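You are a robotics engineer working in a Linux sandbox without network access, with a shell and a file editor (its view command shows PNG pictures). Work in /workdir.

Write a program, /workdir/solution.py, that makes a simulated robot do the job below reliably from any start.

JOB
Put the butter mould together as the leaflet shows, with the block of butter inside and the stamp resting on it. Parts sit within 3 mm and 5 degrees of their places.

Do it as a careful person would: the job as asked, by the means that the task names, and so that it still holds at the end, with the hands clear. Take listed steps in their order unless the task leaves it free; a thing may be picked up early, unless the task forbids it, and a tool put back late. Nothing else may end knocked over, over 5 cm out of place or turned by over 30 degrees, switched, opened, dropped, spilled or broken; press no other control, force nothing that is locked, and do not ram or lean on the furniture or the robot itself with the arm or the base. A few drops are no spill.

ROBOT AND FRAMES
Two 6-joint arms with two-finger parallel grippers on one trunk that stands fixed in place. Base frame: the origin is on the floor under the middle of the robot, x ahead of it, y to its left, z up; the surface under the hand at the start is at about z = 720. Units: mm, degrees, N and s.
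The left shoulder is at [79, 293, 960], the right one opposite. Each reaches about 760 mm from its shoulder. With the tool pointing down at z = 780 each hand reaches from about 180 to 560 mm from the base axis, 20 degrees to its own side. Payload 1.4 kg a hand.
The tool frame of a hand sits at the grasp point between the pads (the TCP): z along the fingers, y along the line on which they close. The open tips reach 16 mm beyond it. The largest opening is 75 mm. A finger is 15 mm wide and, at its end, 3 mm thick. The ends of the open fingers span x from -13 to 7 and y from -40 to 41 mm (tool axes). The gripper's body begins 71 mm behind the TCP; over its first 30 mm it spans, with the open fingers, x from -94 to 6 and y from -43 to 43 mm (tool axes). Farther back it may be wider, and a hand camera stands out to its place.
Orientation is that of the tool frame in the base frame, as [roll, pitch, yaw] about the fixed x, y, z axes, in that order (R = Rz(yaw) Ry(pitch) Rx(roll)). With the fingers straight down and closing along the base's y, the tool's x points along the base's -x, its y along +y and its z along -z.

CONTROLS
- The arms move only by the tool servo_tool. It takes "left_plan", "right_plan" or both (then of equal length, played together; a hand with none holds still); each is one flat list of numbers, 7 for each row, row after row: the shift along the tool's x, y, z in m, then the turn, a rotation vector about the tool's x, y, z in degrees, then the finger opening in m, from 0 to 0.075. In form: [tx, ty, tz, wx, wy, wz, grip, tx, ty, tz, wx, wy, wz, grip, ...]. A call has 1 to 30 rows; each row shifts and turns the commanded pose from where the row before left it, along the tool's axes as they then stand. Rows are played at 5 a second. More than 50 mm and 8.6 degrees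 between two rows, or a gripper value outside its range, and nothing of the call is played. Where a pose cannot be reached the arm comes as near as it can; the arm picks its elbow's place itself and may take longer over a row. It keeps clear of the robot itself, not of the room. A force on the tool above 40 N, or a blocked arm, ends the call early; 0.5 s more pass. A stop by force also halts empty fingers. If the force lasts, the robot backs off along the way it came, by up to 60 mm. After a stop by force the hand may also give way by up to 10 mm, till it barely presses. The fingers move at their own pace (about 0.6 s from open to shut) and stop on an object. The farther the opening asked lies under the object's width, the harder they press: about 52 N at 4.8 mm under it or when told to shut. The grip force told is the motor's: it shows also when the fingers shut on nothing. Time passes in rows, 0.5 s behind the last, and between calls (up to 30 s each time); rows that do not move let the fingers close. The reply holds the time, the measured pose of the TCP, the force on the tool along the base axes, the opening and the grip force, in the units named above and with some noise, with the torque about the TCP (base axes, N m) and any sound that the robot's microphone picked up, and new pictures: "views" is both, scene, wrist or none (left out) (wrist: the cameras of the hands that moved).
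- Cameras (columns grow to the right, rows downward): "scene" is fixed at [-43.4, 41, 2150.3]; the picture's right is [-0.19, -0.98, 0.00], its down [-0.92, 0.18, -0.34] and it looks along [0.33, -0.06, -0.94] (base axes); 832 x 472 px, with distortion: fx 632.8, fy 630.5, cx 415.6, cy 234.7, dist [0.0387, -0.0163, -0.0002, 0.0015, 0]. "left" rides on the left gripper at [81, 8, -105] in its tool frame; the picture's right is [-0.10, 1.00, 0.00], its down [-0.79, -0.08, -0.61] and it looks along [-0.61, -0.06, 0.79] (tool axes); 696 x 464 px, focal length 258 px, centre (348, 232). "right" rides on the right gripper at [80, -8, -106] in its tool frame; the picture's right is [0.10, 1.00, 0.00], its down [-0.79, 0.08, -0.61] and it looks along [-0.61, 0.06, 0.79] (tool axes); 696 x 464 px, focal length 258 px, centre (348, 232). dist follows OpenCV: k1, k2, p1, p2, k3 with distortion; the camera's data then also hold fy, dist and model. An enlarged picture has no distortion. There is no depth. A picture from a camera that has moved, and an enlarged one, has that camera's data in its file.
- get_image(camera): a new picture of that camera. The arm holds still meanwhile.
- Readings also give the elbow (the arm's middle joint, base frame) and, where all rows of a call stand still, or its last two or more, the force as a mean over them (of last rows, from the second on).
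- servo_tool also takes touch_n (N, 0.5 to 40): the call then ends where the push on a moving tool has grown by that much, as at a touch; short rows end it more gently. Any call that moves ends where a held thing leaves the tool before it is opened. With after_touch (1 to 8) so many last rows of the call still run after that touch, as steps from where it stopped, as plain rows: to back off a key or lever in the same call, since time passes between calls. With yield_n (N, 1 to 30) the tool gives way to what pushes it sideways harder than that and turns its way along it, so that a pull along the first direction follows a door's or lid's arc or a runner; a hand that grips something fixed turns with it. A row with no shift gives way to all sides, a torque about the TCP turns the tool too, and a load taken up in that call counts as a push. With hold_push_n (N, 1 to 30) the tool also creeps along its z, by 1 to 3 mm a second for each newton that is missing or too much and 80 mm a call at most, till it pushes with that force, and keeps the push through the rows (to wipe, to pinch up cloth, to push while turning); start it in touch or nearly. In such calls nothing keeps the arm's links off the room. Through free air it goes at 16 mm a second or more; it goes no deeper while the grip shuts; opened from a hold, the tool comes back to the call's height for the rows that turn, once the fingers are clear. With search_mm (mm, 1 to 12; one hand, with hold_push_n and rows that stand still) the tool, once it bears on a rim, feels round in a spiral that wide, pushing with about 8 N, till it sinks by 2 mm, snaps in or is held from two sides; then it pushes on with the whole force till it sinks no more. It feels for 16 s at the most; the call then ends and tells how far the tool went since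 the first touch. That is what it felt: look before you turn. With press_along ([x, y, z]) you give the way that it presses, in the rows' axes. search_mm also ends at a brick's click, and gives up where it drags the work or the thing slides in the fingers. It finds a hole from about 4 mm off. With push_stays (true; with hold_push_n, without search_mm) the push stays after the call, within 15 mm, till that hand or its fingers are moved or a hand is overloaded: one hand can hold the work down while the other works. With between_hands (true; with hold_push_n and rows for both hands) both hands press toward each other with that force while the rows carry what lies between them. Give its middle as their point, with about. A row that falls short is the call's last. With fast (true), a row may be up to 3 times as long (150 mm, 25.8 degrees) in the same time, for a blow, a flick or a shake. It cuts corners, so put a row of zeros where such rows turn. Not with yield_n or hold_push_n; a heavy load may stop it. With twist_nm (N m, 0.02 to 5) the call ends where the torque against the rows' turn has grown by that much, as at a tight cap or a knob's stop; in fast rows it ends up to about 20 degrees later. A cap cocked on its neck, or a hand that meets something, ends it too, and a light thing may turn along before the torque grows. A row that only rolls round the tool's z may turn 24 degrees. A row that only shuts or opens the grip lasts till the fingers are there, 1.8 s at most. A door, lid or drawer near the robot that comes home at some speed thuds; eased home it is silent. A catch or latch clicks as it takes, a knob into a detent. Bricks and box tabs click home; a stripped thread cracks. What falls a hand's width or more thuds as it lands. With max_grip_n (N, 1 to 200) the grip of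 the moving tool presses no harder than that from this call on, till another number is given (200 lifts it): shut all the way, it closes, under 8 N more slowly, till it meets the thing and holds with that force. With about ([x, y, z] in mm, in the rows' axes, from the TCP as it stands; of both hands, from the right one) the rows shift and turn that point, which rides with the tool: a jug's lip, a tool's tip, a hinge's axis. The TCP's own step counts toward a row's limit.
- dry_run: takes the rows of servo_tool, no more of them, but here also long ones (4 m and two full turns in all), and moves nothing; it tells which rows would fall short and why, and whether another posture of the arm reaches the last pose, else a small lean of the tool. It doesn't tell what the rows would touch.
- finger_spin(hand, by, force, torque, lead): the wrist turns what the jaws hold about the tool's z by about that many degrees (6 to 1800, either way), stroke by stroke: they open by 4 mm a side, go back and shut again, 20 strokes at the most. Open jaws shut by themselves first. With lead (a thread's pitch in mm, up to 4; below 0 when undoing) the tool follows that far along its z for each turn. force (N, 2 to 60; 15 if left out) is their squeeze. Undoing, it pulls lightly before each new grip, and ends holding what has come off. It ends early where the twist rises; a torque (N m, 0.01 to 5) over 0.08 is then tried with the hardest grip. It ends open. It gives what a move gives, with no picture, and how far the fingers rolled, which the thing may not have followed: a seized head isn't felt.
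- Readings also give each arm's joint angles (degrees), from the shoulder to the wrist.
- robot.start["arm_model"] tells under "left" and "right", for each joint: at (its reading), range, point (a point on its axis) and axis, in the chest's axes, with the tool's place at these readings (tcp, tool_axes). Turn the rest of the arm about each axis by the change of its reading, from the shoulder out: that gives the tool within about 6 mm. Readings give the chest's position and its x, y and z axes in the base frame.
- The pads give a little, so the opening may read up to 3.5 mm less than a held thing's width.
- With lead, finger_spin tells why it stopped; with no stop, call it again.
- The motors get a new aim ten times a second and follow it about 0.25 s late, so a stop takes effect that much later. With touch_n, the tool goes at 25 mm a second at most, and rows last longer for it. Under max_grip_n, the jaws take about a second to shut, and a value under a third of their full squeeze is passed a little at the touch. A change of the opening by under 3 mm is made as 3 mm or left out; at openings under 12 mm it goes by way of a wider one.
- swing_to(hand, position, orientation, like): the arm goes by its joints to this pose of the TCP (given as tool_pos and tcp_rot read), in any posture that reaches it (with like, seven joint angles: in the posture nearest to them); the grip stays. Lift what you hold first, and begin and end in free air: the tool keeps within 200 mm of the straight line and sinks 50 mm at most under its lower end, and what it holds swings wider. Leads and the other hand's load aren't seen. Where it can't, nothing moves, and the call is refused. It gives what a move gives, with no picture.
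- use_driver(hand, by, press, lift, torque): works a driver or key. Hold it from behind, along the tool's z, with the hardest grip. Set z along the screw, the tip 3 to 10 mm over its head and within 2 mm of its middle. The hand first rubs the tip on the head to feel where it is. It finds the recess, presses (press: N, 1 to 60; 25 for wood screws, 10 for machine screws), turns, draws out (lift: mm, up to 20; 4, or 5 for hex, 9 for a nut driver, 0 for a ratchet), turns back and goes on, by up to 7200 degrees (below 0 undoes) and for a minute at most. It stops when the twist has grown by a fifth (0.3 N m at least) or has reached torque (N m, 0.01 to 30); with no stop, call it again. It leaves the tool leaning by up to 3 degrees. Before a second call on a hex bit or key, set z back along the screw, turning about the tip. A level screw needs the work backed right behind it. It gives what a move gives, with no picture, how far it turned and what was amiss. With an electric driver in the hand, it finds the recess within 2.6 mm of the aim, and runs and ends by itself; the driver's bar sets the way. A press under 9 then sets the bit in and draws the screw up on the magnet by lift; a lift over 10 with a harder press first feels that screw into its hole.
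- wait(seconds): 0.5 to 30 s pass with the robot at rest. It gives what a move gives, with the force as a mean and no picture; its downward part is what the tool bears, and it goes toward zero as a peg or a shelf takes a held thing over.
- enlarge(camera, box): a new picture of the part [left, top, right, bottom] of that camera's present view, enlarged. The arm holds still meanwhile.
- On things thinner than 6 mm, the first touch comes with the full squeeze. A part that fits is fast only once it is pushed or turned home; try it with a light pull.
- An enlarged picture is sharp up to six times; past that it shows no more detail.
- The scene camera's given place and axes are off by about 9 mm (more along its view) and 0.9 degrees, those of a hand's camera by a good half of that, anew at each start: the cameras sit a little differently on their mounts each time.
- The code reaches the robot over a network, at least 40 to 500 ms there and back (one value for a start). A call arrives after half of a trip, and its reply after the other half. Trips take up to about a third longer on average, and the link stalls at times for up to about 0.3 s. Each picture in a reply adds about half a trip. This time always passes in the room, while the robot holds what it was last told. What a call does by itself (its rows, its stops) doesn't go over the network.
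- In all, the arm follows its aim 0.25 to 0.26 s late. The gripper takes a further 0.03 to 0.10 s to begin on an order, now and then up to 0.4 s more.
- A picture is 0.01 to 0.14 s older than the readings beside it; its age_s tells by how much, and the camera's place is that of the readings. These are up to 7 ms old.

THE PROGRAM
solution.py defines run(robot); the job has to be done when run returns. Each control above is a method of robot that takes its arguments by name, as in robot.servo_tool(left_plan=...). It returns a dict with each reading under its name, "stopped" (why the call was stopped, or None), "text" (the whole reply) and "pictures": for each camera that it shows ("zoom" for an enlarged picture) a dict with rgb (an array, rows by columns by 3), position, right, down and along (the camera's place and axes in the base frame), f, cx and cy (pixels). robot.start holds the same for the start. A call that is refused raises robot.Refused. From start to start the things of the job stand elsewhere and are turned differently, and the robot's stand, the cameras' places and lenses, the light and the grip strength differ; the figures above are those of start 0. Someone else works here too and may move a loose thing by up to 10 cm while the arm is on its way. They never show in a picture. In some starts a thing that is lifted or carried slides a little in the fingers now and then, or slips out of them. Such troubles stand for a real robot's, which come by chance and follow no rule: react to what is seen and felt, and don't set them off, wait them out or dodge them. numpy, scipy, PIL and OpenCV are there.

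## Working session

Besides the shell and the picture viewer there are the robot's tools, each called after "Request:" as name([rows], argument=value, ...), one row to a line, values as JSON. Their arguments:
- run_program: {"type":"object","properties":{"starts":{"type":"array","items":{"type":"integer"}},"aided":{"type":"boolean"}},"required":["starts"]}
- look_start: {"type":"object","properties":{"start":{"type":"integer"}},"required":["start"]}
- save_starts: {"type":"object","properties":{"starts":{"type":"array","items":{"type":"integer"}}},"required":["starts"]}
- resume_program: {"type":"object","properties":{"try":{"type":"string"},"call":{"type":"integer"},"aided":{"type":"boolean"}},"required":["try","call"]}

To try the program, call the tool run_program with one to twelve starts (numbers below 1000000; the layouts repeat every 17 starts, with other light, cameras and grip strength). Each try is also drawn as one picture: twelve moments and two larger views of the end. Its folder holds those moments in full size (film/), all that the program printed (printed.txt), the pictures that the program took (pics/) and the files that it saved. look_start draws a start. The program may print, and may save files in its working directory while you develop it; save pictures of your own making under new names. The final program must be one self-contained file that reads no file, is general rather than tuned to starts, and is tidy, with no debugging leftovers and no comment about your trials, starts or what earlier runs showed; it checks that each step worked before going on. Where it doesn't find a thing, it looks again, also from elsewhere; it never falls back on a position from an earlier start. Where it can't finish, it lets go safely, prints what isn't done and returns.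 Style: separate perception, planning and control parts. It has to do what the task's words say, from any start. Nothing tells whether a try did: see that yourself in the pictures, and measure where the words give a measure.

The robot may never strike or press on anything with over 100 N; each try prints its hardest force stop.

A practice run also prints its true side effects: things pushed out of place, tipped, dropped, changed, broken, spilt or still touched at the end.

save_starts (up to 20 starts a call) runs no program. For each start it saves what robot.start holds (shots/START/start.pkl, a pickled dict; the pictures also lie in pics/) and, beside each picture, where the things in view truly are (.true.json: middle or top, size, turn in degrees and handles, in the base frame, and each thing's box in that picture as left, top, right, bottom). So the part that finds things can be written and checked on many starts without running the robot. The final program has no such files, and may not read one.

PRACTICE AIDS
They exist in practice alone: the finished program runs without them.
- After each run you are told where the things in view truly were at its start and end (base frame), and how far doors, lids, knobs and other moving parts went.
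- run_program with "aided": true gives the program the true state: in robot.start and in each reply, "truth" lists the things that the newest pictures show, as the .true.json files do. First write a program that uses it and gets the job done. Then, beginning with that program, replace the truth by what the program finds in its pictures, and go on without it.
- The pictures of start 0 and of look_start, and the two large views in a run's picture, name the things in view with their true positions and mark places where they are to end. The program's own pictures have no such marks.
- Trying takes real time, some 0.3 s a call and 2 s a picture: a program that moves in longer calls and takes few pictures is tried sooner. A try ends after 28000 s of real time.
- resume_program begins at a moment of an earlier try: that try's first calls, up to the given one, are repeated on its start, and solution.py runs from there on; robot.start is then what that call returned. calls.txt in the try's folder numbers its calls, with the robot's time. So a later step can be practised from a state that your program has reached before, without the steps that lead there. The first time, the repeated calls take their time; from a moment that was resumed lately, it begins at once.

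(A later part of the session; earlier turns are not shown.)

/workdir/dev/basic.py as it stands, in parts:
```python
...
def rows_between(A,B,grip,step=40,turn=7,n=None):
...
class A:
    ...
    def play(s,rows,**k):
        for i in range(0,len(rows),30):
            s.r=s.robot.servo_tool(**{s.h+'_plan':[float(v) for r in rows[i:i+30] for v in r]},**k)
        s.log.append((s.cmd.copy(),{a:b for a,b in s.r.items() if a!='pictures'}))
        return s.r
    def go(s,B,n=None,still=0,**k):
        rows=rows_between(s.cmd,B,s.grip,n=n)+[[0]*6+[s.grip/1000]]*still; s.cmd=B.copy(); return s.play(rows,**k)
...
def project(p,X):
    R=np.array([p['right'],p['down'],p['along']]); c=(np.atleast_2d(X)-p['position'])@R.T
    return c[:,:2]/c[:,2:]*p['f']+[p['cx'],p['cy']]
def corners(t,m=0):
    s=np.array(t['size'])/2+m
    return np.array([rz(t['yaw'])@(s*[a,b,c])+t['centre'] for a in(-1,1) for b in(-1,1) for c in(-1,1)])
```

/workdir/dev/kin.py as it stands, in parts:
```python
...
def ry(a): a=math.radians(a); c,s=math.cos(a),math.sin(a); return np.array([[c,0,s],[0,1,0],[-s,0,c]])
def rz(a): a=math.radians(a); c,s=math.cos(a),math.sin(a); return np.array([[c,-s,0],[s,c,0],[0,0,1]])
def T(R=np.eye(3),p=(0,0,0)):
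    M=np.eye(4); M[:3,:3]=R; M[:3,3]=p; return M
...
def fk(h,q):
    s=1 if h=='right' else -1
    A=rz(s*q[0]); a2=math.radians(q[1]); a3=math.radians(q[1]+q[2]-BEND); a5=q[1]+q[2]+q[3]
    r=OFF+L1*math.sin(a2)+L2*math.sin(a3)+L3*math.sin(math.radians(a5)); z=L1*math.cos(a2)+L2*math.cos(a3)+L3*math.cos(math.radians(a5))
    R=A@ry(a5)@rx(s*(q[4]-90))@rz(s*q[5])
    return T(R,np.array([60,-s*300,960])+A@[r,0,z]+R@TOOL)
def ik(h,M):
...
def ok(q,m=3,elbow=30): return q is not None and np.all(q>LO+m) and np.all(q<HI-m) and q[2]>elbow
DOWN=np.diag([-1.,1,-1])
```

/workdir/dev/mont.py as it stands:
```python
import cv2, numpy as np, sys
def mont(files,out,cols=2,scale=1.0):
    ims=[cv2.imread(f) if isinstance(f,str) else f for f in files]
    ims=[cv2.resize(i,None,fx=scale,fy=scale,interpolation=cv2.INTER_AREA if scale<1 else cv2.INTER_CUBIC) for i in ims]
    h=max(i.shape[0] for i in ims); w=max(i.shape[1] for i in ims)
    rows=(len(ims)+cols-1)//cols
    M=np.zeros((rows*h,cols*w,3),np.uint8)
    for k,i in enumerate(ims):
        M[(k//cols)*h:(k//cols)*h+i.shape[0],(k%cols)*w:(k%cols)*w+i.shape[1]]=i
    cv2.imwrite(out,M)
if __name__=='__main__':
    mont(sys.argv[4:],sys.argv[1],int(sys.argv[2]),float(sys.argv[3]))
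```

Request:
run_program(starts=[5], aided=true)

```text
start 5: the program ran to its end; ended at 133 s after 125 calls; force stops 0; side effects: none; picture: runs/006_start5/film.png
truly, at the start (base frame, mm): butter mould base middle [434.0, 125.0, 731.0], turned -170.0 degrees; grooved side board middle [540.0, 369.0, 763.0], turned -62.0 degrees; dark end board middle [358.0, 270.0, 758.0], turned -90.0 degrees; grooved side board middle [470.0, 331.0, 763.0], turned -62.0 degrees; dark end board middle [358.0, 330.0, 758.0], turned -90.0 degrees; mould hoop middle [562.0, -239.0, 728.0], turned 94.0 degrees; block of cold butter middle [492.0, -31.0, 743.0], turned -79.0 degrees; butter stamp middle [400.0, -344.0, 749.0], turned 103.0 degrees; short board rack middle [358.0, 300.0, 732.0], turned 0.0 degrees; butter slab middle [381.0, -191.0, 725.0], turned -85.0 degrees; long board rack middle [505.0, 350.0, 732.0], turned -62.0 degrees
truly, at the end (base frame, mm): butter mould base middle [434.0, 125.0, 731.0], turned -170.0 degrees; grooved side board middle [540.0, 369.0, 763.0], turned -62.0 degrees; dark end board middle [358.0, 270.0, 758.0], turned -90.0 degrees; grooved side board middle [470.0, 331.0, 763.0], turned -62.0 degrees; dark end board middle [358.0, 330.0, 758.0], turned -90.0 degrees; mould hoop middle [562.0, -239.0, 728.0], turned 94.0 degrees; block of cold butter middle [492.0, -31.0, 743.0], turned -79.0 degrees; butter stamp middle [400.0, -344.0, 749.0], turned 103.0 degrees; short board rack middle [358.0, 300.0, 732.0], turned 0.0 degrees; long board rack middle [505.0, 350.0, 732.0], turned -62.0 degrees; butter slab middle [381.0, -191.0, 725.0], turned -85.0 degrees; butter mould leaflet middle [758.0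, 68.0, 853.0], turned -79.0 degrees
<class 'list'>
[ 25.21  14.47 101.48  47.44  58.74 -60.11]
[ 28.29   4.9   96.9   59.85  59.66 -56.7 ]
[ 52.97  -7.87 127.61  25.3   91.7    2.43]
```

```bash
cd /workdir; cd dev; python3 - <<'E'
import pickle,glob
from mont import mont
S=pickle.load(open(glob.glob('../runs/006*/shots.pkl')[0],'rb'))
for i,s in enumerate(S): print(i,s['tag'],s['zoom']['rgb'].shape,s['zoom']['f'])
mont([s['zoom']['rgb'][...,::-1] for s in S if s['tag'] in('base','long')][:9],'m1.png',3,0.9)
mont([s['zoom']['rgb'][...,::-1] for s in S if s['tag'] not in('base','long') and 'fing' not in s['tag']],'m2.png',4,0.7)
E
```

```text
0 base (464, 696, 3) 435.1
1 base (464, 696, 3) 426.3
2 base (464, 696, 3) 407.9
3 base (464, 696, 3) 409.8
4 long (464, 696, 3) 657.4
5 long (464, 696, 3) 541.4
6 long (464, 696, 3) 539.0
7 long (464, 696, 3) 462.0
8 long (464, 696, 3) 524.8
9 short (464, 696, 3) 683.7
10 short (464, 696, 3) 507.0
11 short (464, 696, 3) 595.3
12 mould hoop (464, 696, 3) 747.8
13 mould hoop (464, 696, 3) 480.5
14 mould hoop (464, 696, 3) 553.9
15 butter stamp (464, 696, 3) 428.4
16 butter stamp (464, 696, 3) 521.7
17 butter stamp (464, 696, 3) 499.9
18 block of cold butter (464, 696, 3) 1049.6
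19 block of cold butter (464, 696, 3) 819.5
20 block of cold butter (464, 696, 3) 1616.9
21 gripper (464, 696, 3) 693.0
22 gripper (464, 696, 3) 712.2
23 gripper (464, 696, 3) 846.6
24 fingers75 (464, 696, 3) 257.9
25 fingers50 (464, 696, 3) 257.9
26 fingers25 (464, 696, 3) 257.9
27 fingers12 (464, 696, 3) 257.9
28 fingers0 (464, 696, 3) 257.9
```

View /workdir/dev/m1.png

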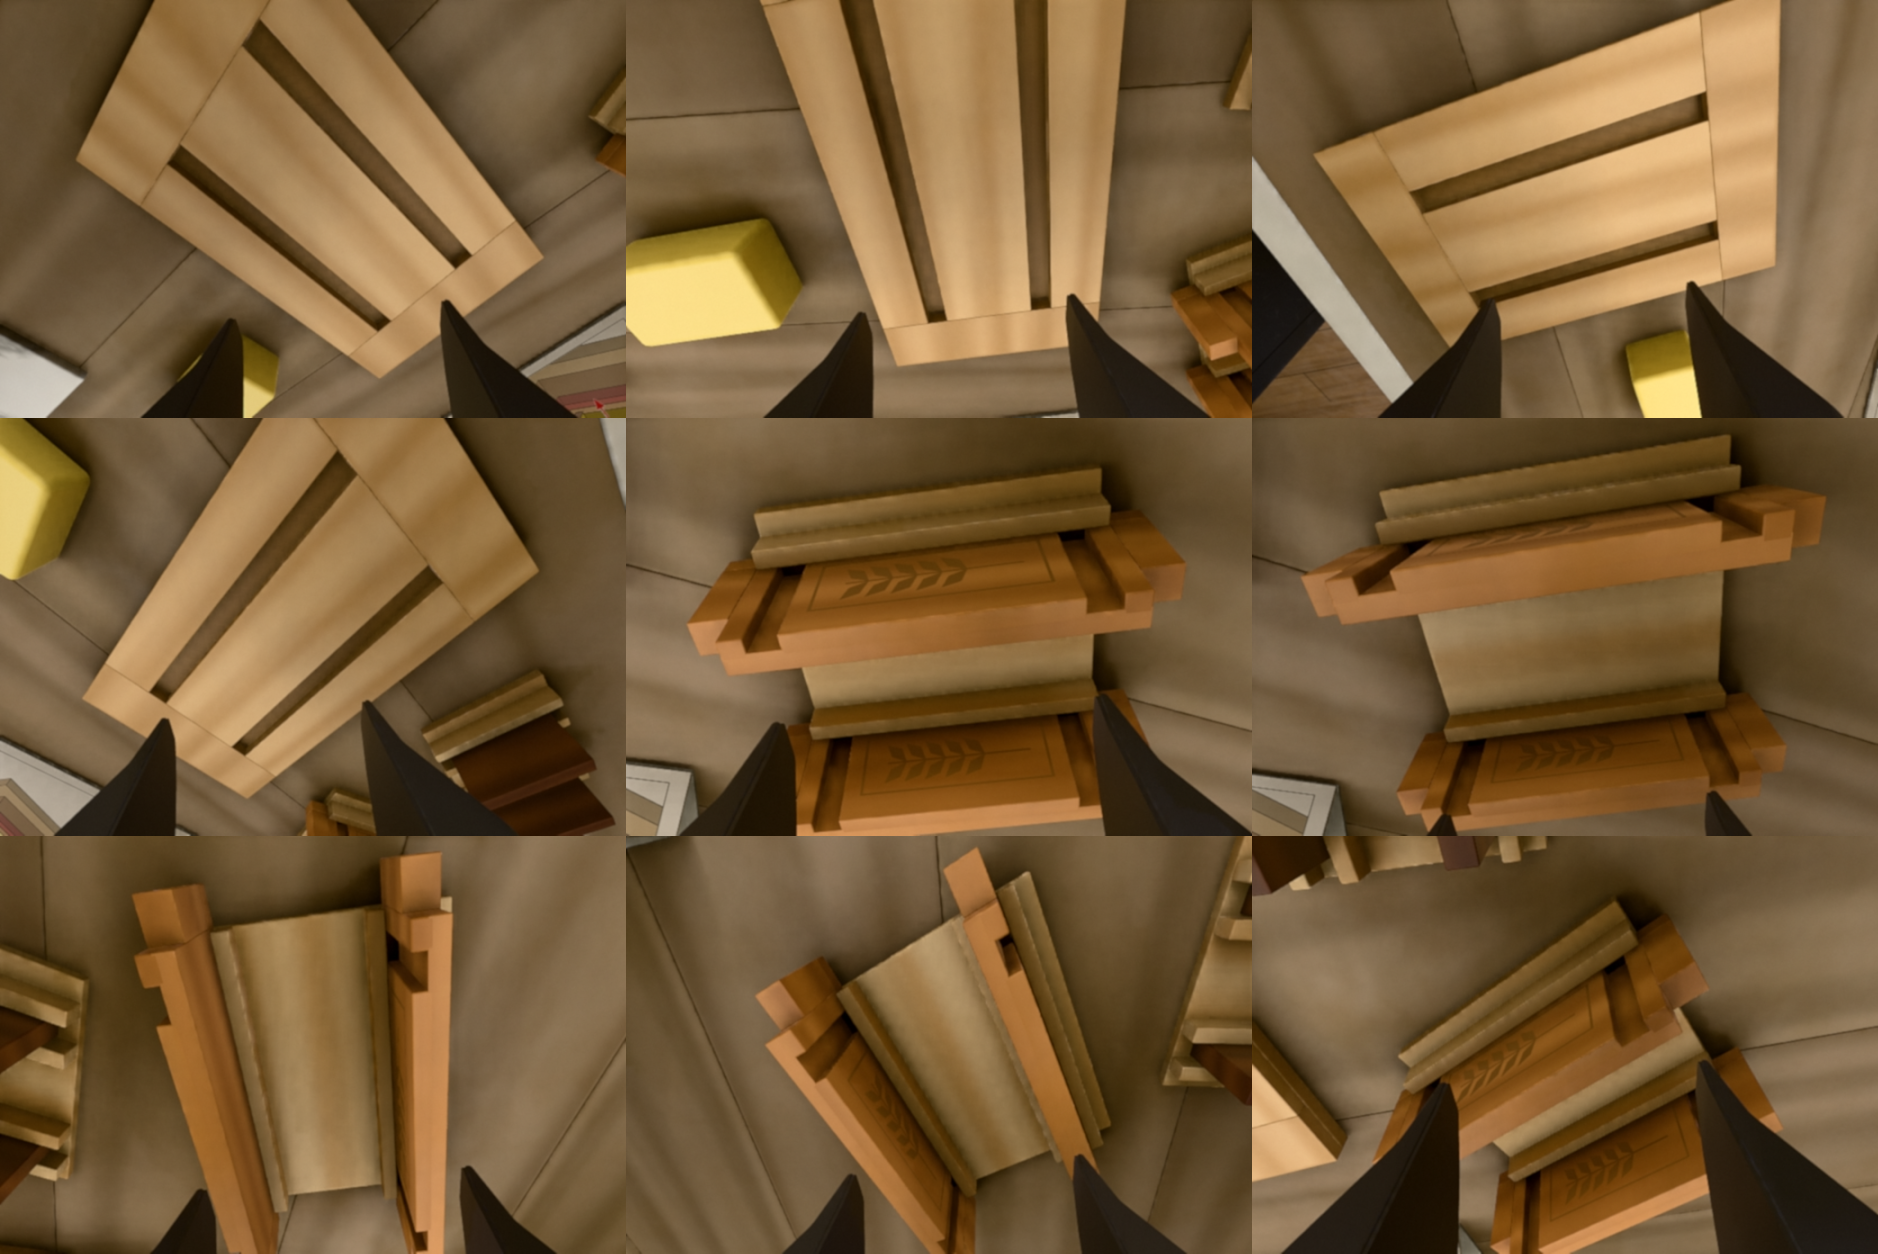

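View /workdir/dev/m2.png

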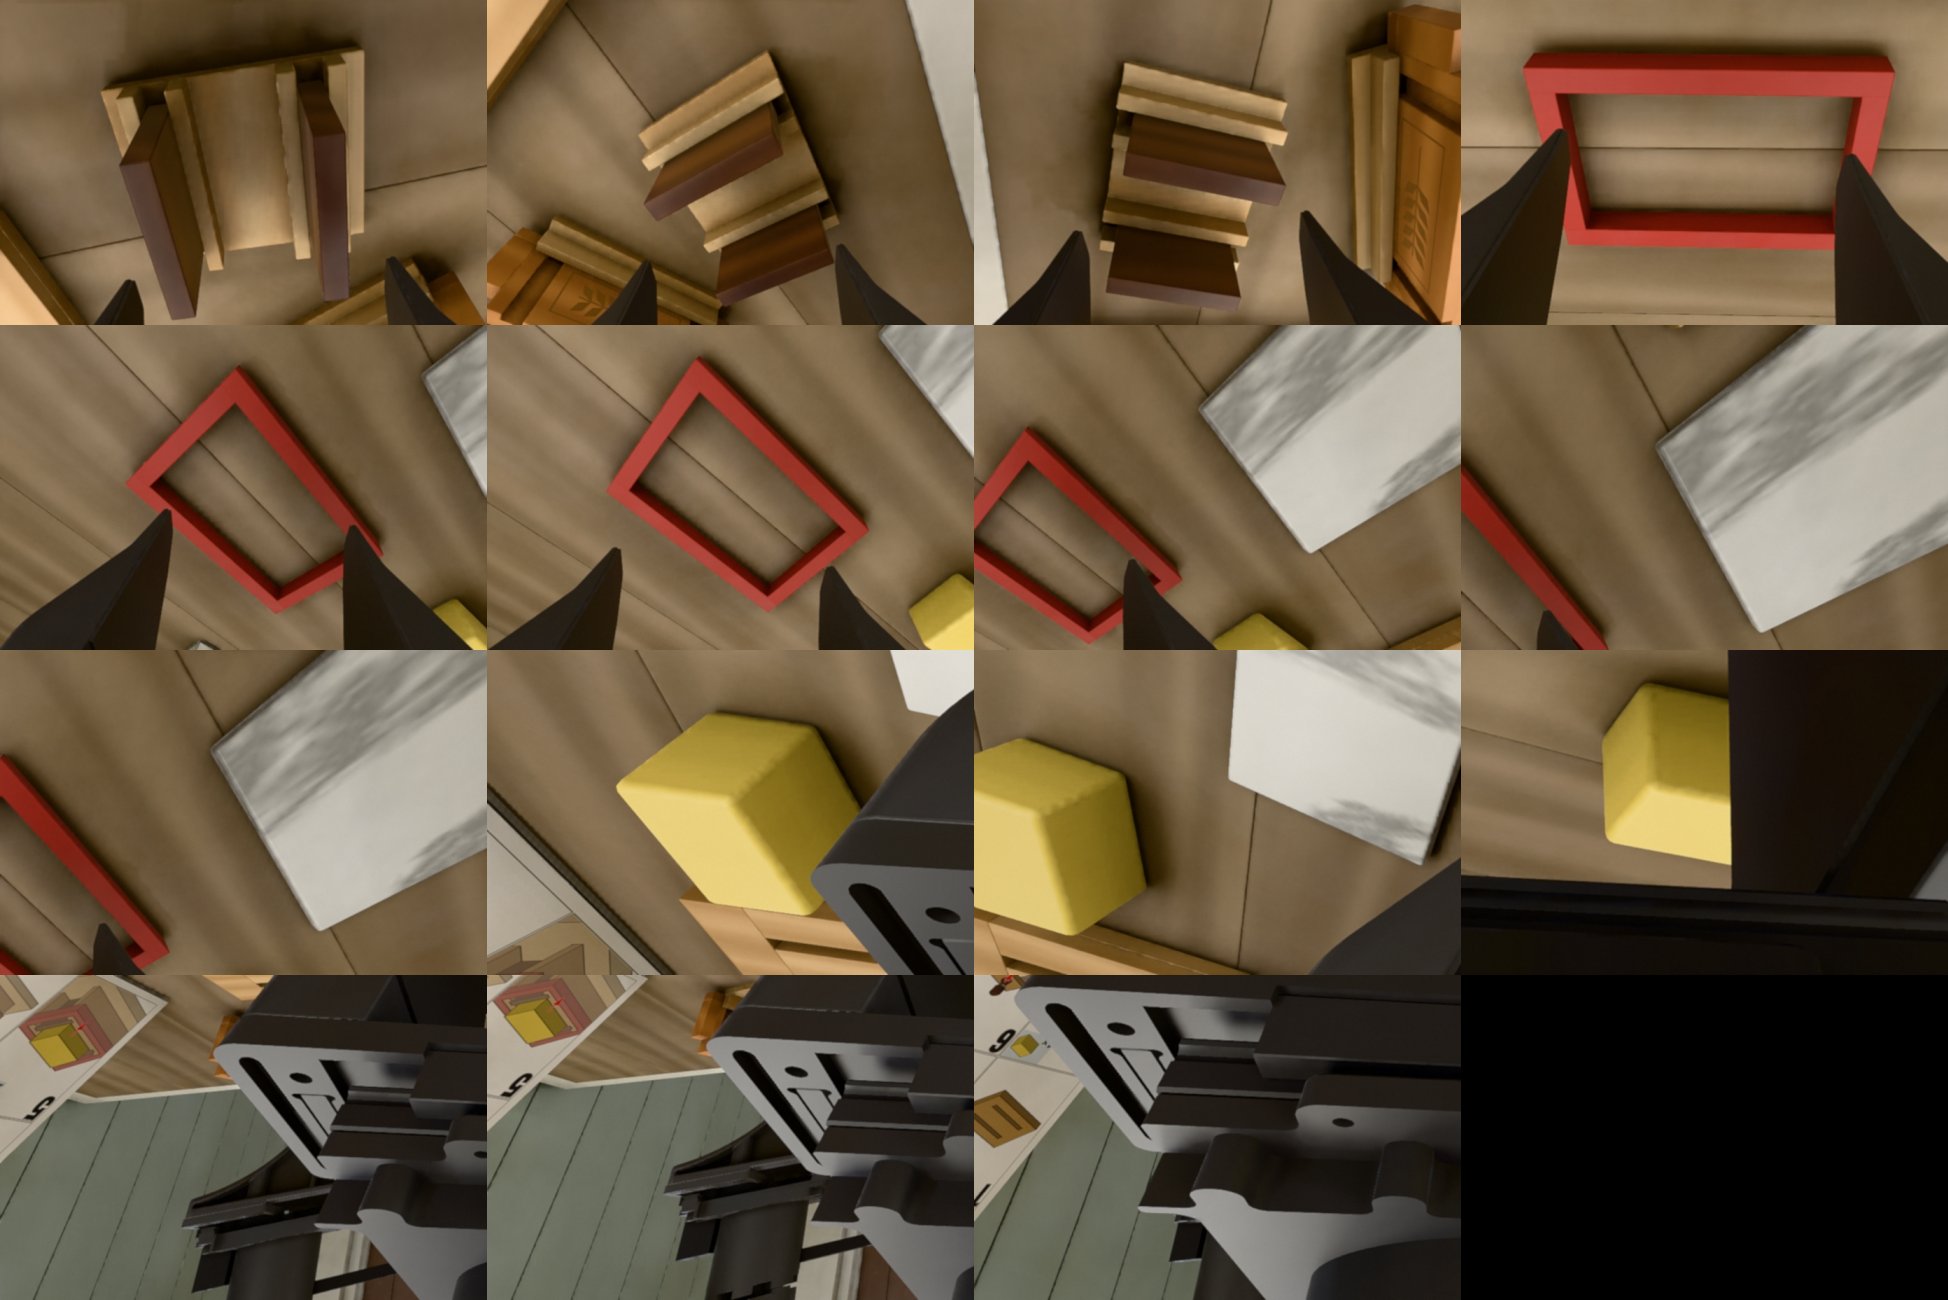

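```bash
cd /workdir && python3 - <<'E'
import pickle,glob
S=pickle.load(open(glob.glob('runs/006*/shots.pkl')[0],'rb'))
for i in (12,13,14,15,16,21): print(i,S[i]['r']['right_tool_pos'],S[i]['r']['right_tcp_rot'],S[i]['r']['stopped'],[l for l in S[i]['r']['text'].split('\n') if 'reach' in l])
for s in range(17):
    d=pickle.load(open(f'shots/{s}/start.pkl','rb')); print(s,[(c,p['f'],p['rgb'].shape[:2],'dist' in p) for c,p in d['pictures'].items()],end='; ' if s%2==0 else '\n')
E
cat > src/10_geometry.py <<'E'
# ----------------------------------------------------------------------------
# Geometry
# ----------------------------------------------------------------------------

def pose(rotation=None, position=(0, 0, 0)):
    """A 4 x 4 rigid transform."""
    matrix = np.eye(4)
    if rotation is not None:
        matrix[:3, :3] = rotation
    matrix[:3, 3] = position
    return matrix


def shift(x=0.0, y=0.0, z=0.0):
    return pose(None, (x, y, z))


def turn(axis, degrees):
    """A turn about the x, y or z axis."""
    i, j = {"x": (1, 2), "y": (2, 0), "z": (0, 1)}[axis]
    cos, sin = math.cos(math.radians(degrees)), math.sin(math.radians(degrees))
    matrix = np.eye(4)
    matrix[i, i], matrix[i, j], matrix[j, i], matrix[j, j] = cos, -sin, sin, cos
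    return matrix


def inverse(matrix):
    return pose(matrix[:3, :3].T, -matrix[:3, :3].T @ matrix[:3, 3])


def apply(matrix, points):
    return np.asarray(points, float) @ matrix[:3, :3].T + matrix[:3, 3]


def from_twist(twist):
    """The transform of a shift (mm) and a rotation vector (degrees)."""
    return pose(cv2.Rodrigues(np.radians(np.asarray(twist[3:], float)))[0], twist[:3])


def to_twist(matrix):
    return np.r_[matrix[:3, 3], Rotation.from_matrix(matrix[:3, :3]).as_rotvec(degrees=True)]


def adjoint(matrix):
    """Carries small twists from the frame `matrix` to the frame it is given in."""
    x, y, z = np.radians(matrix[:3, 3])
    result = np.zeros((6, 6))
    result[:3, :3] = result[3:, 3:] = matrix[:3, :3]
    result[:3, 3:] = np.array([[0, -z, y], [z, 0, -x], [-y, x, 0]]) @ matrix[:3, :3]
    return result


def between(start, end, fraction):
    return start @ from_twist(to_twist(inverse(start) @ end) * fraction)


def heading(matrix):
    return math.degrees(math.atan2(matrix[1, 0], matrix[0, 0]))


def tilt(matrix):
    return math.degrees(math.acos(np.clip(matrix[2, 2], -1, 1)))


def box(x, y, z):
    """A box from its three (low, high) ranges; a single number is a centred width."""
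    return np.array([(-r / 2, r / 2) if np.isscalar(r) else sorted(r) for r in (x, y, z)], float).T


def box_corners(boxes):
    picks = np.array(list(itertools.product((0, 1), repeat=3)))
    return np.asarray(boxes)[..., picks, [0, 1, 2]]


def box_distance(boxes, points):
    """The distance of each point from the nearest box (negative inside)."""
    beyond = np.maximum(boxes[:, 0] - points[:, None], points[:, None] - boxes[:, 1])
    outside = np.linalg.norm(np.maximum(beyond, 0), axis=2)
    return (outside + np.minimum(beyond.max(axis=2), 0)).min(axis=1)


def rays_blocked(boxes, eye, points):
    """Which of the sight lines from `eye` to `points` pass through a box."""
    step = points - eye
    step[np.abs(step) < 1e-9] = 1e-9
    ends = (boxes - eye)[None] / step[:, None, None]
    enter, leave = ends.min(axis=2).max(axis=2), ends.max(axis=2).min(axis=2)
    return ((enter < leave) & (enter < 1) & (leave > 0)).any(axis=1)


E
cat > src/00_head.py <<'E'
import itertools
import math

import cv2
import numpy as np
from scipy.spatial.transform import Rotation


E
cat > src/20_shape.py <<'E'
class Shape:
    """A solid made of boxes, with points sampled along its edges."""

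    def __init__(self, boxes, colour, extras=(), radius=0.0, spacing=4.0):
        self.boxes = np.array(boxes)
        self.solid = np.array(list(boxes) + list(extras))
        self.colour, self.radius = colour, radius
        self.corners = box_corners(self.solid).reshape(-1, 3)
        samples = [sample for axis in range(3) for sample in self._edges_along(axis, spacing)]
        self.points, self.along, self.face_a, self.face_b, self.convex, self.edge = (
            np.array(column) for column in zip(*samples))
        self.edge = np.unique(self.edge, axis=0, return_inverse=True)[1].ravel()

    def _edges_along(self, axis, spacing):
        """Where one, or three, of the four quadrants round a grid line are solid, it is an edge."""
        along, across, upward = np.roll(np.eye(3), -axis, axis=0)
        cuts = [np.unique(self.boxes @ direction) for direction in (along, across, upward)]
        signs = np.array([(1, 1), (1, -1), (-1, 1), (-1, -1)])
        for b, c in itertools.product(cuts[1], cuts[2]):
            origin = b * across + c * upward
            probes = origin + 0.01 * signs @ np.array([across, upward])
            spans = [(low, high, tuple(box_distance(self.boxes, probes + along * (low + high) / 2) < 0))
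                     for low, high in zip(cuts[0], cuts[0][1:])]
            for filled, run in itertools.groupby(spans, key=lambda span: span[2]):
                if sum(filled) not in (1, 3):
                    continue
                run, convex = list(run), sum(filled) == 1
                low, high = run[0][0] + self.radius + 1, run[-1][1] - self.radius - 1
                out = -signs[filled.index(True)] if convex else signs[filled.index(False)]
                count = max(2, round((high - low) / spacing))
                for t in low + (np.arange(count) + 0.5) / count * (high - low):
                    yield origin + t * along, along, out[0] * across, out[1] * upward, convex, (axis, b, c, low)

    def edges_from(self, eye):
        """The edge samples that face `eye`: their indices, their places, and which are outline."""
        rays = eye - self.points
        front_a, front_b = (rays * self.face_a).sum(1) > 0, (rays * self.face_b).sum(1) > 0
        facing = np.where(self.convex, front_a | front_b, front_a & front_b)
        outline, points = front_a != front_b, self.points
        if self.radius:
            bisector = self.face_a + self.face_b
            sideways = np.cross(rays, self.along)
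            sideways *= np.sign((sideways * bisector).sum(1, keepdims=True))
            normal = np.where(outline[:, None], sideways, bisector)
            normal /= np.linalg.norm(normal, axis=1, keepdims=True) + 1e-9
            points = points + self.radius * (normal - bisector)
        index = np.flatnonzero(facing)
        return index, points[index], outline[index]


E
cat > dev/measure.py <<'E'
"""shape measurement: fit pose per picture + shape parameters"""
import sys; sys.path.insert(0,'/workdir/dev')
for f in ('00_head','10_geometry','20_shape'): exec(open(f'/workdir/src/{f}.py').read())
from scipy.optimize import least_squares
import pickle,glob,json
np.set_printoptions(precision=2,suppress=True,linewidth=200)
def campose(p): return pose(np.array([p['right'],p['down'],p['along']]).T,p['position'])
def ortho(M):
    u,_,v=np.linalg.svd(M[:3,:3]); return pose(u@v,M[:3,3])
def proj(p,C,X):
    c=apply(C,X); return c[:,:2]/c[:,2:]*p['f']+[p['cx']-.5,p['cy']-.5]
def meas(p,C,sh,W,others=None):
    eye=inverse(C)[:3,3]; idx,X,out=sh.edges_from(eye)
    v=~rays_blocked(sh.solid if others is None else np.r_[sh.solid,others],eye,sh.points[idx]+0.05*(sh.face_a+sh.face_b)[idx])
    if sh.radius: v&=out
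    idx,X=idx[v],X[v]
    uv=proj(p,C,X); t=proj(p,C,X+sh.along[idx])-uv; t/=np.linalg.norm(t,axis=1,keepdims=True); n=t[:,::-1]*[1,-1]
    h,w=p['rgb'].shape[:2]; k=(uv>4).all(1)&(uv<[w-5,h-5]).all(1); idx,uv,t,n=idx[k],uv[k],t[k],n[k]
    s=np.arange(-W-2,W+2.01,.5); im=cv2.GaussianBlur(p['rgb'].astype(np.float32),(0,0),.7); pr=0
    for a in (-2,-1,0,1,2):
        g=(uv[:,None]+a*t[:,None]+s[None,:,None]*n[:,None]).astype(np.float32); pr=pr+cv2.remap(im,g[...,0],g[...,1],cv2.INTER_CUBIC,borderMode=cv2.BORDER_REPLICATE)/5
    G=np.linalg.norm(pr[:,2:]-pr[:,:-2],axis=2); s=s[1:-1]
    pk=(G[:,1:-1]>G[:,2:])&(G[:,1:-1]>=G[:,:-2]); sc=np.minimum(G[:,1:-1],15)*pk*np.exp(-.5*(s[1:-1]/(W*.6))**2); j=sc.argmax(1)+1; r=np.arange(len(j))
    a,b,c=G[r,j-1],G[r,j],G[r,j+1]; off=s[j]+.25*(a-c)/(a-2*b+c-1e-9); k=(b>3)&(sc.max(1)>0)
    return idx[k],(uv+off[:,None]*n)[k],n[k]
def fit(pics,Cs,make,par,free,Ws=(20,14,9,6,4,3,2,2),others=None,shape_from=3):
    par=dict(par)
    for it,W in enumerate(Ws):
        sh=make(**par); M=[meas(p,C,sh,W,others) for p,C in zip(pics,Cs)]
        fr=free if it>=shape_from else []
        dP=[]
        for k in fr:
            q=dict(par); q[k]+=1e-3; s2=make(**q); assert len(s2.points)==len(sh.points),k; dP.append((s2,))
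        base=[];D=[]
        for C,m in zip(Cs,M):
            eye=inverse(C)[:3,3]
            def pts(s):
                i,X,_=s.edges_from(eye); A=s.points.copy(); A[i]=X; return A[m[0]]
            b=pts(sh); base.append(b); D.append(np.array([(pts(s2)-b)/1e-3 for (s2,) in dP]).reshape(len(fr),len(b),3).clip(-3,3))
        def res(x):
            o=[]
            for i,(p,C,m) in enumerate(zip(pics,Cs,M)):
                X=base[i]+np.tensordot(x[6*len(Cs):],D[i],1)
                o.append(((proj(p,C@from_twist(x[6*i:6*i+6]),X)-m[1])*m[2]).sum(1))
            return np.concatenate(o+[x*0.02])
        r=least_squares(res,np.zeros(6*len(Cs)+len(fr)),loss='cauchy',f_scale=max(.4,W/4),max_nfev=15)
        Cs=[C@from_twist(r.x[6*i:6*i+6]) for i,C in enumerate(Cs)]
        for k,d in zip(fr,r.x[6*len(Cs):]): par[k]+=d
    print('mad',np.median(np.abs(r.fun)).round(3),len(r.fun),{k:round(float(v),2) for k,v in par.items()})
    return Cs,par
def draw(p,C,sh,others=None):
    im=cv2.resize(p['rgb'][...,::-1],None,fx=1,fy=1).copy(); eye=inverse(C)[:3,3]; idx,X,_=sh.edges_from(eye)
    v=~rays_blocked(sh.solid if others is None else np.r_[sh.solid,others],eye,sh.points[idx]+0.05*(sh.face_a+sh.face_b)[idx])
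    for u in proj(p,C,X[v]): cv2.circle(im,tuple(int(round(a*16)) for a in u),14,(255,255,0),-1,cv2.LINE_AA,4)
    return im
def load(run,n):
    p=json.load(open(glob.glob(f'/workdir/runs/{run}*/pics/{n}.json')[0])); p['rgb']=cv2.imread(glob.glob(f'/workdir/runs/{run}*/pics/{n}.png')[0])[...,::-1].copy(); return p
def tpose(c,yaw,z=720): return shift(c[0],c[1],z)@turn('z',yaw)
def mk_base(L=230,Wd=140,H=22,sl=162,a=27,b=40,d=12,e=0):
    return Shape([box(L,Wd,(0,H-d)),box(L,2*a,(0,H)),box(L,(b,Wd/2),(0,H)),box(L,(-b,-Wd/2),(0,H)),box((sl/2,L/2),Wd,(0,H)),box((-sl/2,-L/2),Wd,(0,H))],0)
def mk_hoop(L=158,Wd=104,H=16,l=134,w=80):
    return Shape([box(L,(w/2,Wd/2),(0,H)),box(L,(-w/2,-Wd/2),(0,H)),box((l/2,L/2),Wd,(0,H)),box((-l/2,-L/2),Wd,(0,H))],0)
def side_boxes(L=160,t=12,H=70,top=132,sh=56,g0=47,g1=59,gd=6,gz=0):
    y=t/2
    B=[box(top,(gd-y,y),(0,H)),box(2*g0,t,(0,H))]
    for s in (1,-1): B+=[box((s*g1,s*top/2),t,(0,H)),box((s*g1,s*L/2),t,(0,sh))]
    return B
def mk_side(**k): return Shape(side_boxes(**k),0)
E
cat > dev/meas1.py <<'E'
from measure import *
from mont import mont
S=pickle.load(open(glob.glob('../runs/006*/shots.pkl')[0],'rb'))
ims=[]
pics=[load('003','007_zoom')]+[S[i]['zoom'] for i in range(4)]
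Ts=[tpose((443,58),149)]+[tpose((434,125),-170)]*4
Cs=[inverse(ortho(campose(p)))@t for p,t in zip(pics,Ts)]
for p,C in zip(pics,Cs): ims.append(draw(p,C,mk_base()))
pics=[load('003','008_zoom')]+[S[i]['zoom'] for i in (12,13,14)]
Ts=[tpose((344,-379),-69)]+[tpose((562,-239),94)]*3
Cs=[inverse(ortho(campose(p)))@t for p,t in zip(pics,Ts)]
for p,C in zip(pics,Cs): ims.append(draw(p,C,mk_hoop()))
mont(ims,'m1.png',3,0.7)
E
cd dev && python3 meas1.py
```

```text
12 [494.1, -240.5, 838.6] [-179.7, 0.6, -179.5] None []
13 [530.1, -273.6, 831.2] [-179.3, 0.2, -130.3] None []
14 [532.7, -271.3, 888.9] [-179.1, 0.7, -138.3] None ['right hand out of reach, approached as far as the arm can: row 2 (row 2: joint 4 at its end (1 is at the shoulder); short by 3.0 mm and 3.0 degrees)']
15 [533.5, -278.7, 824.7] [-179.6, -0.1, -138.2] None []
16 [539.6, -281.3, 819.2] [-179.1, 0.5, -132.3] None []
21 [235.4, -345.2, 921.9] [167.7, 18.7, -80.5] None ['right hand out of reach, approached as far as the arm can: row 13 (row 13: joint 6 at its end (1 is at the shoulder); short by 7.0 mm and 6.0 degrees)']
0 [('scene', 632.8, (472, 832), True), ('right', 257.9, (464, 696), False), ('left', 257.9, (464, 696), False)]; 1 [('scene', 449.4, (472, 832), True), ('right', 257.9, (464, 696), False), ('left', 257.9, (464, 696), False)]
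2 [('scene', 497.4, (472, 832), True), ('right', 257.9, (464, 696), False), ('left', 257.9, (464, 696), False)]; 3 [('scene', 525.8, (472, 832), True), ('right', 257.9, (464, 696), False), ('left', 257.9, (464, 696), False)]
4 [('scene', 538.6, (472, 832), True), ('right', 257.9, (464, 696), False), ('left', 257.9, (464, 696), False)]; 5 [('scene', 453.6, (472, 832), True), ('right', 257.9, (464, 696), False), ('left', 257.9, (464, 696), False)]
6 [('scene', 486.8, (472, 832), True), ('right', 257.9, (464, 696), False), ('left', 257.9, (464, 696), False)]; 7 [('scene', 437.2, (472, 832), True), ('right', 257.9, (464, 696), False), ('left', 257.9, (464, 696), False)]
8 [('scene', 389.6, (472, 832), True), ('right', 257.9, (464, 696), False), ('left', 257.9, (464, 696), False)]; 9 [('scene', 632.8, (472, 832), True), ('right', 257.9, (464, 696), False), ('left', 257.9, (464, 696), False)]
10 [('scene', 632.8, (472, 832), True), ('right', 257.9, (464, 696), False), ('left', 257.9, (464, 696), False)]; 11 [('scene', 517.0, (472, 832), True), ('right', 257.9, (464, 696), False), ('left', 257.9, (464, 696), False)]
12 [('scene', 431.1, (472, 832), True), ('right', 257.9, (464, 696), False), ('left', 257.9, (464, 696), False)]; 13 [('scene', 465.6, (472, 832), True), ('right', 257.9, (464, 696), False), ('left', 257.9, (464, 696), False)]
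14 [('scene', 632.8, (472, 832), True), ('right', 257.9, (464, 696), False), ('left', 257.9, (464, 696), False)]; 15 [('scene', 453.4, (472, 832), True), ('right', 257.9, (464, 696), False), ('left', 257.9, (464, 696), False)]
16 [('scene', 453.3, (472, 832), True), ('right', 257.9, (464, 696), False), ('left', 257.9, (464, 696), False)]; 
```

View /workdir/dev/m1.png

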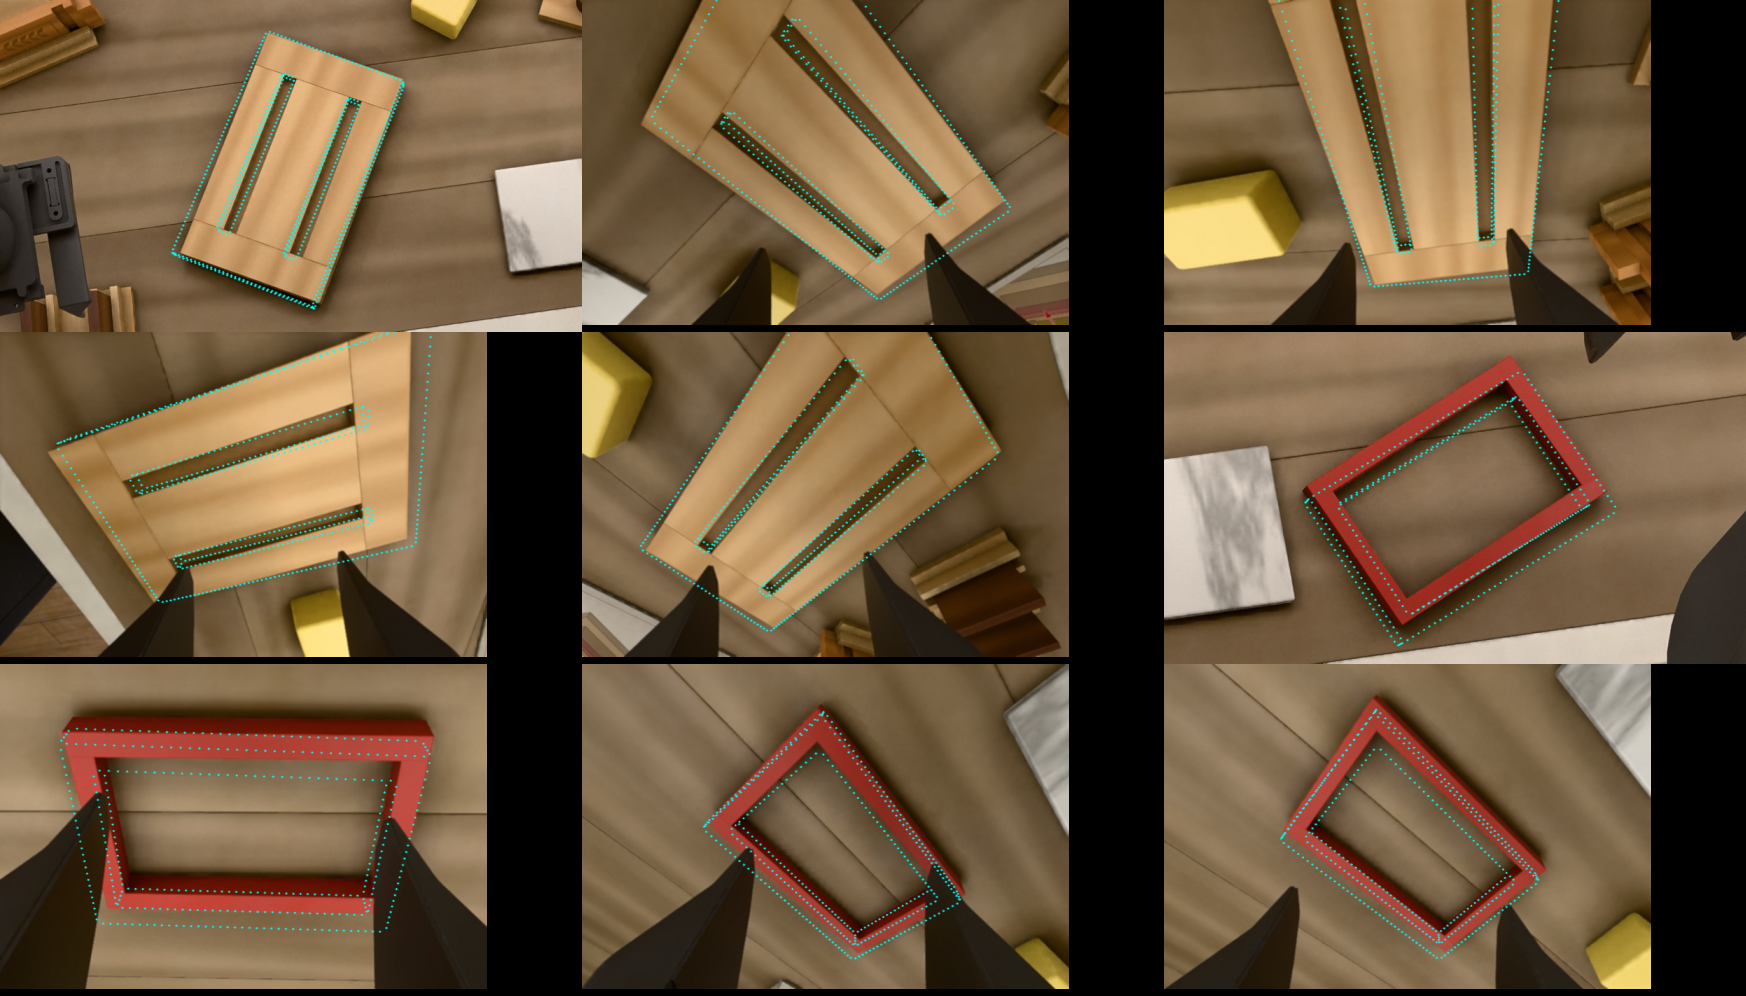

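```bash
cd /workdir && cat >> dev/basic.py <<'E'
def goj(a,B,**k):
    q0,q1=ik(a.h,a.cmd),ik(a.h,B); n=1
    while True:
        Ps=[fk(a.h,q0+(q1-q0)*i/n) for i in range(n+1)]
        if all(len(rows_between(p,q,0))==1 for p,q in zip(Ps,Ps[1:])): break
        n+=1
    rows=[r for p,q in zip(Ps,Ps[1:]) for r in rows_between(p,q,a.grip)]+[[0]*6+[a.grip/1000]]*2; a.cmd=B.copy(); r=a.play(rows,**k)
    for l in r['text'].split('\n'):
        if 'reach' in l or r['stopped']: print(l)
    return r
E
cat dev/kin.py dev/basic.py - > solution.py <<'E'
def run(robot):
    arms={h:A(robot,h) for h in ('left','right')}
    tr={}
    for x in robot.start['truth']: tr[(x['name'],tuple(x['centre']))]=x
    shots=[]
    def get(n): return [t for k,t in sorted(tr.items()) if k[0]==n]
    def shot(h,t,tag,m=15):
        a=arms[h]; r=robot.get_image(camera=h); p=r['pictures'][h]
        uv=project(p,corners(t,m)); lo=np.maximum(uv.min(0),0); hi=np.minimum(uv.max(0),[696,464])
        z=robot.enlarge(camera=h,box=[int(v) for v in (*lo,*hi)])
        shots.append(dict(tag=tag,h=h,thing=t,full=p,zoom=z['pictures']['zoom'],r={k:v for k,v in a.r.items() if k!='pictures'},other={k:v for k,v in arms['left' if h=='right' else 'right'].r.items() if k!='pictures'}))
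    def view(h,t,yaw,pitch,back,height,tag):
        P=T(rz(yaw)@DOWN@ry(pitch),t['centre']); P[:3,3]+=rz(yaw)@[-back,0,0]; P[2,3]=height
        if not ok(ik(h,P),elbow=25): print('skip',tag,yaw,pitch); return
        goj(arms[h],P); shot(h,t,tag)
    view('right',get('butter stamp')[0],0,0,30,900,'stamp')
    for n in ['butter stamp','block of cold butter']:
        for yaw,pitch,back,ht in [(0,0,70,830),(50,0,50,830),(-50,0,20,830),(0,-25,60,830)]: view('right',get(n)[0],yaw,pitch,back,ht,n)
    goj(arms['right'],T(DOWN,(330,-200,950)))
    for yaw in (0,-90,-45):
        goj(arms['left'],T(rz(yaw)@DOWN,(400,130,860)))
        P=T(rz(90)@DOWN@ry(-55),(400,-130,900)); print(ik('right',P))
        goj(arms['right'],P); shot('right',dict(centre=[400,130,960],size=[200,150,240],yaw=0),'gripper')
    for g in (75,50,25,12,0):
        arms['left'].grip=g; arms['left'].go(arms['left'].cmd,still=4); r=robot.get_image(camera='left'); r2=robot.enlarge(camera='left',box=[200,130,500,330])
        shots.append(dict(tag=f'fingers{g}',h='left',full=r['pictures']['left'],zoom=r2['pictures']['zoom'],r={k:v for k,v in arms['left'].r.items() if k!='pictures'}))
    pickle.dump(shots,open('shots.pkl','wb'))
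E
```

```text
(no output)
```

Request:
run_program(starts=[5], aided=true)

```text
start 5: the program ran to its end; ended at 63 s after 55 calls; force stops 0; side effects: none; picture: runs/007_start5/film.png
truly, at the start (base frame, mm): butter mould base middle [434.0, 125.0, 731.0], turned -170.0 degrees; grooved side board middle [540.0, 369.0, 763.0], turned -62.0 degrees; dark end board middle [358.0, 270.0, 758.0], turned -90.0 degrees; grooved side board middle [470.0, 331.0, 763.0], turned -62.0 degrees; dark end board middle [358.0, 330.0, 758.0], turned -90.0 degrees; mould hoop middle [562.0, -239.0, 728.0], turned 94.0 degrees; block of cold butter middle [492.0, -31.0, 743.0], turned -79.0 degrees; butter stamp middle [400.0, -344.0, 749.0], turned 103.0 degrees; short board rack middle [358.0, 300.0, 732.0], turned 0.0 degrees; butter slab middle [381.0, -191.0, 725.0], turned -85.0 degrees; long board rack middle [505.0, 350.0, 732.0], turned -62.0 degrees
truly, at the end (base frame, mm): butter mould base middle [434.0, 125.0, 731.0], turned -170.0 degrees; grooved side board middle [540.0, 369.0, 763.0], turned -62.0 degrees; dark end board middle [358.0, 270.0, 758.0], turned -90.0 degrees; grooved side board middle [470.0, 331.0, 763.0], turned -62.0 degrees; dark end board middle [358.0, 330.0, 758.0], turned -90.0 degrees; mould hoop middle [562.0, -239.0, 728.0], turned 94.0 degrees; block of cold butter middle [486.0, -91.0, 743.0], turned -80.0 degrees; butter stamp middle [400.0, -344.0, 749.0], turned 103.0 degrees; butter slab middle [381.0, -191.0, 725.0], turned -85.0 degrees; short board rack middle [358.0, 300.0, 732.0], turned 0.0 degrees; long board rack middle [505.0, 350.0, 732.0], turned -62.0 degrees; butter mould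 leaflet middle [758.0, 68.0, 853.0], turned -79.0 degrees
[  9.85  17.58 111.62  37.07  36.19 -73.16]
[  9.85  17.58 111.62  37.07  36.19 -73.16]
[  9.85  17.58 111.62  37.07  36.19 -73.16]
```

```bash
cd /workdir; cd dev; python3 - <<'E'
import pickle,glob
from mont import mont
S=pickle.load(open(glob.glob('../runs/007*/shots.pkl')[0],'rb'))
for i,s in enumerate(S): print(i,s['tag'],s['zoom']['f'],end='; ')
g=lambda im:(255*(im/255.)**.6).astype('uint8')
mont([g(s['zoom']['rgb'][...,::-1]) for s in S if s['tag'] in('gripper','fingers75','fingers0')]+[g(S[-5]['full']['rgb'][...,::-1])],'m1.png',3,0.95)
E
```

```text
0 stamp 988.9; 1 butter stamp 842.6; 2 butter stamp 629.8; 3 butter stamp 561.8; 4 butter stamp 792.4; 5 block of cold butter 972.8; 6 block of cold butter 679.8; 7 block of cold butter 629.8; 8 block of cold butter 886.3; 9 gripper 494.4; 10 gripper 490.4; 11 gripper 490.4; 12 fingers75 598.3; 13 fingers50 598.3; 14 fingers25 598.3; 15 fingers12 598.3; 16 fingers0 598.3; 
```

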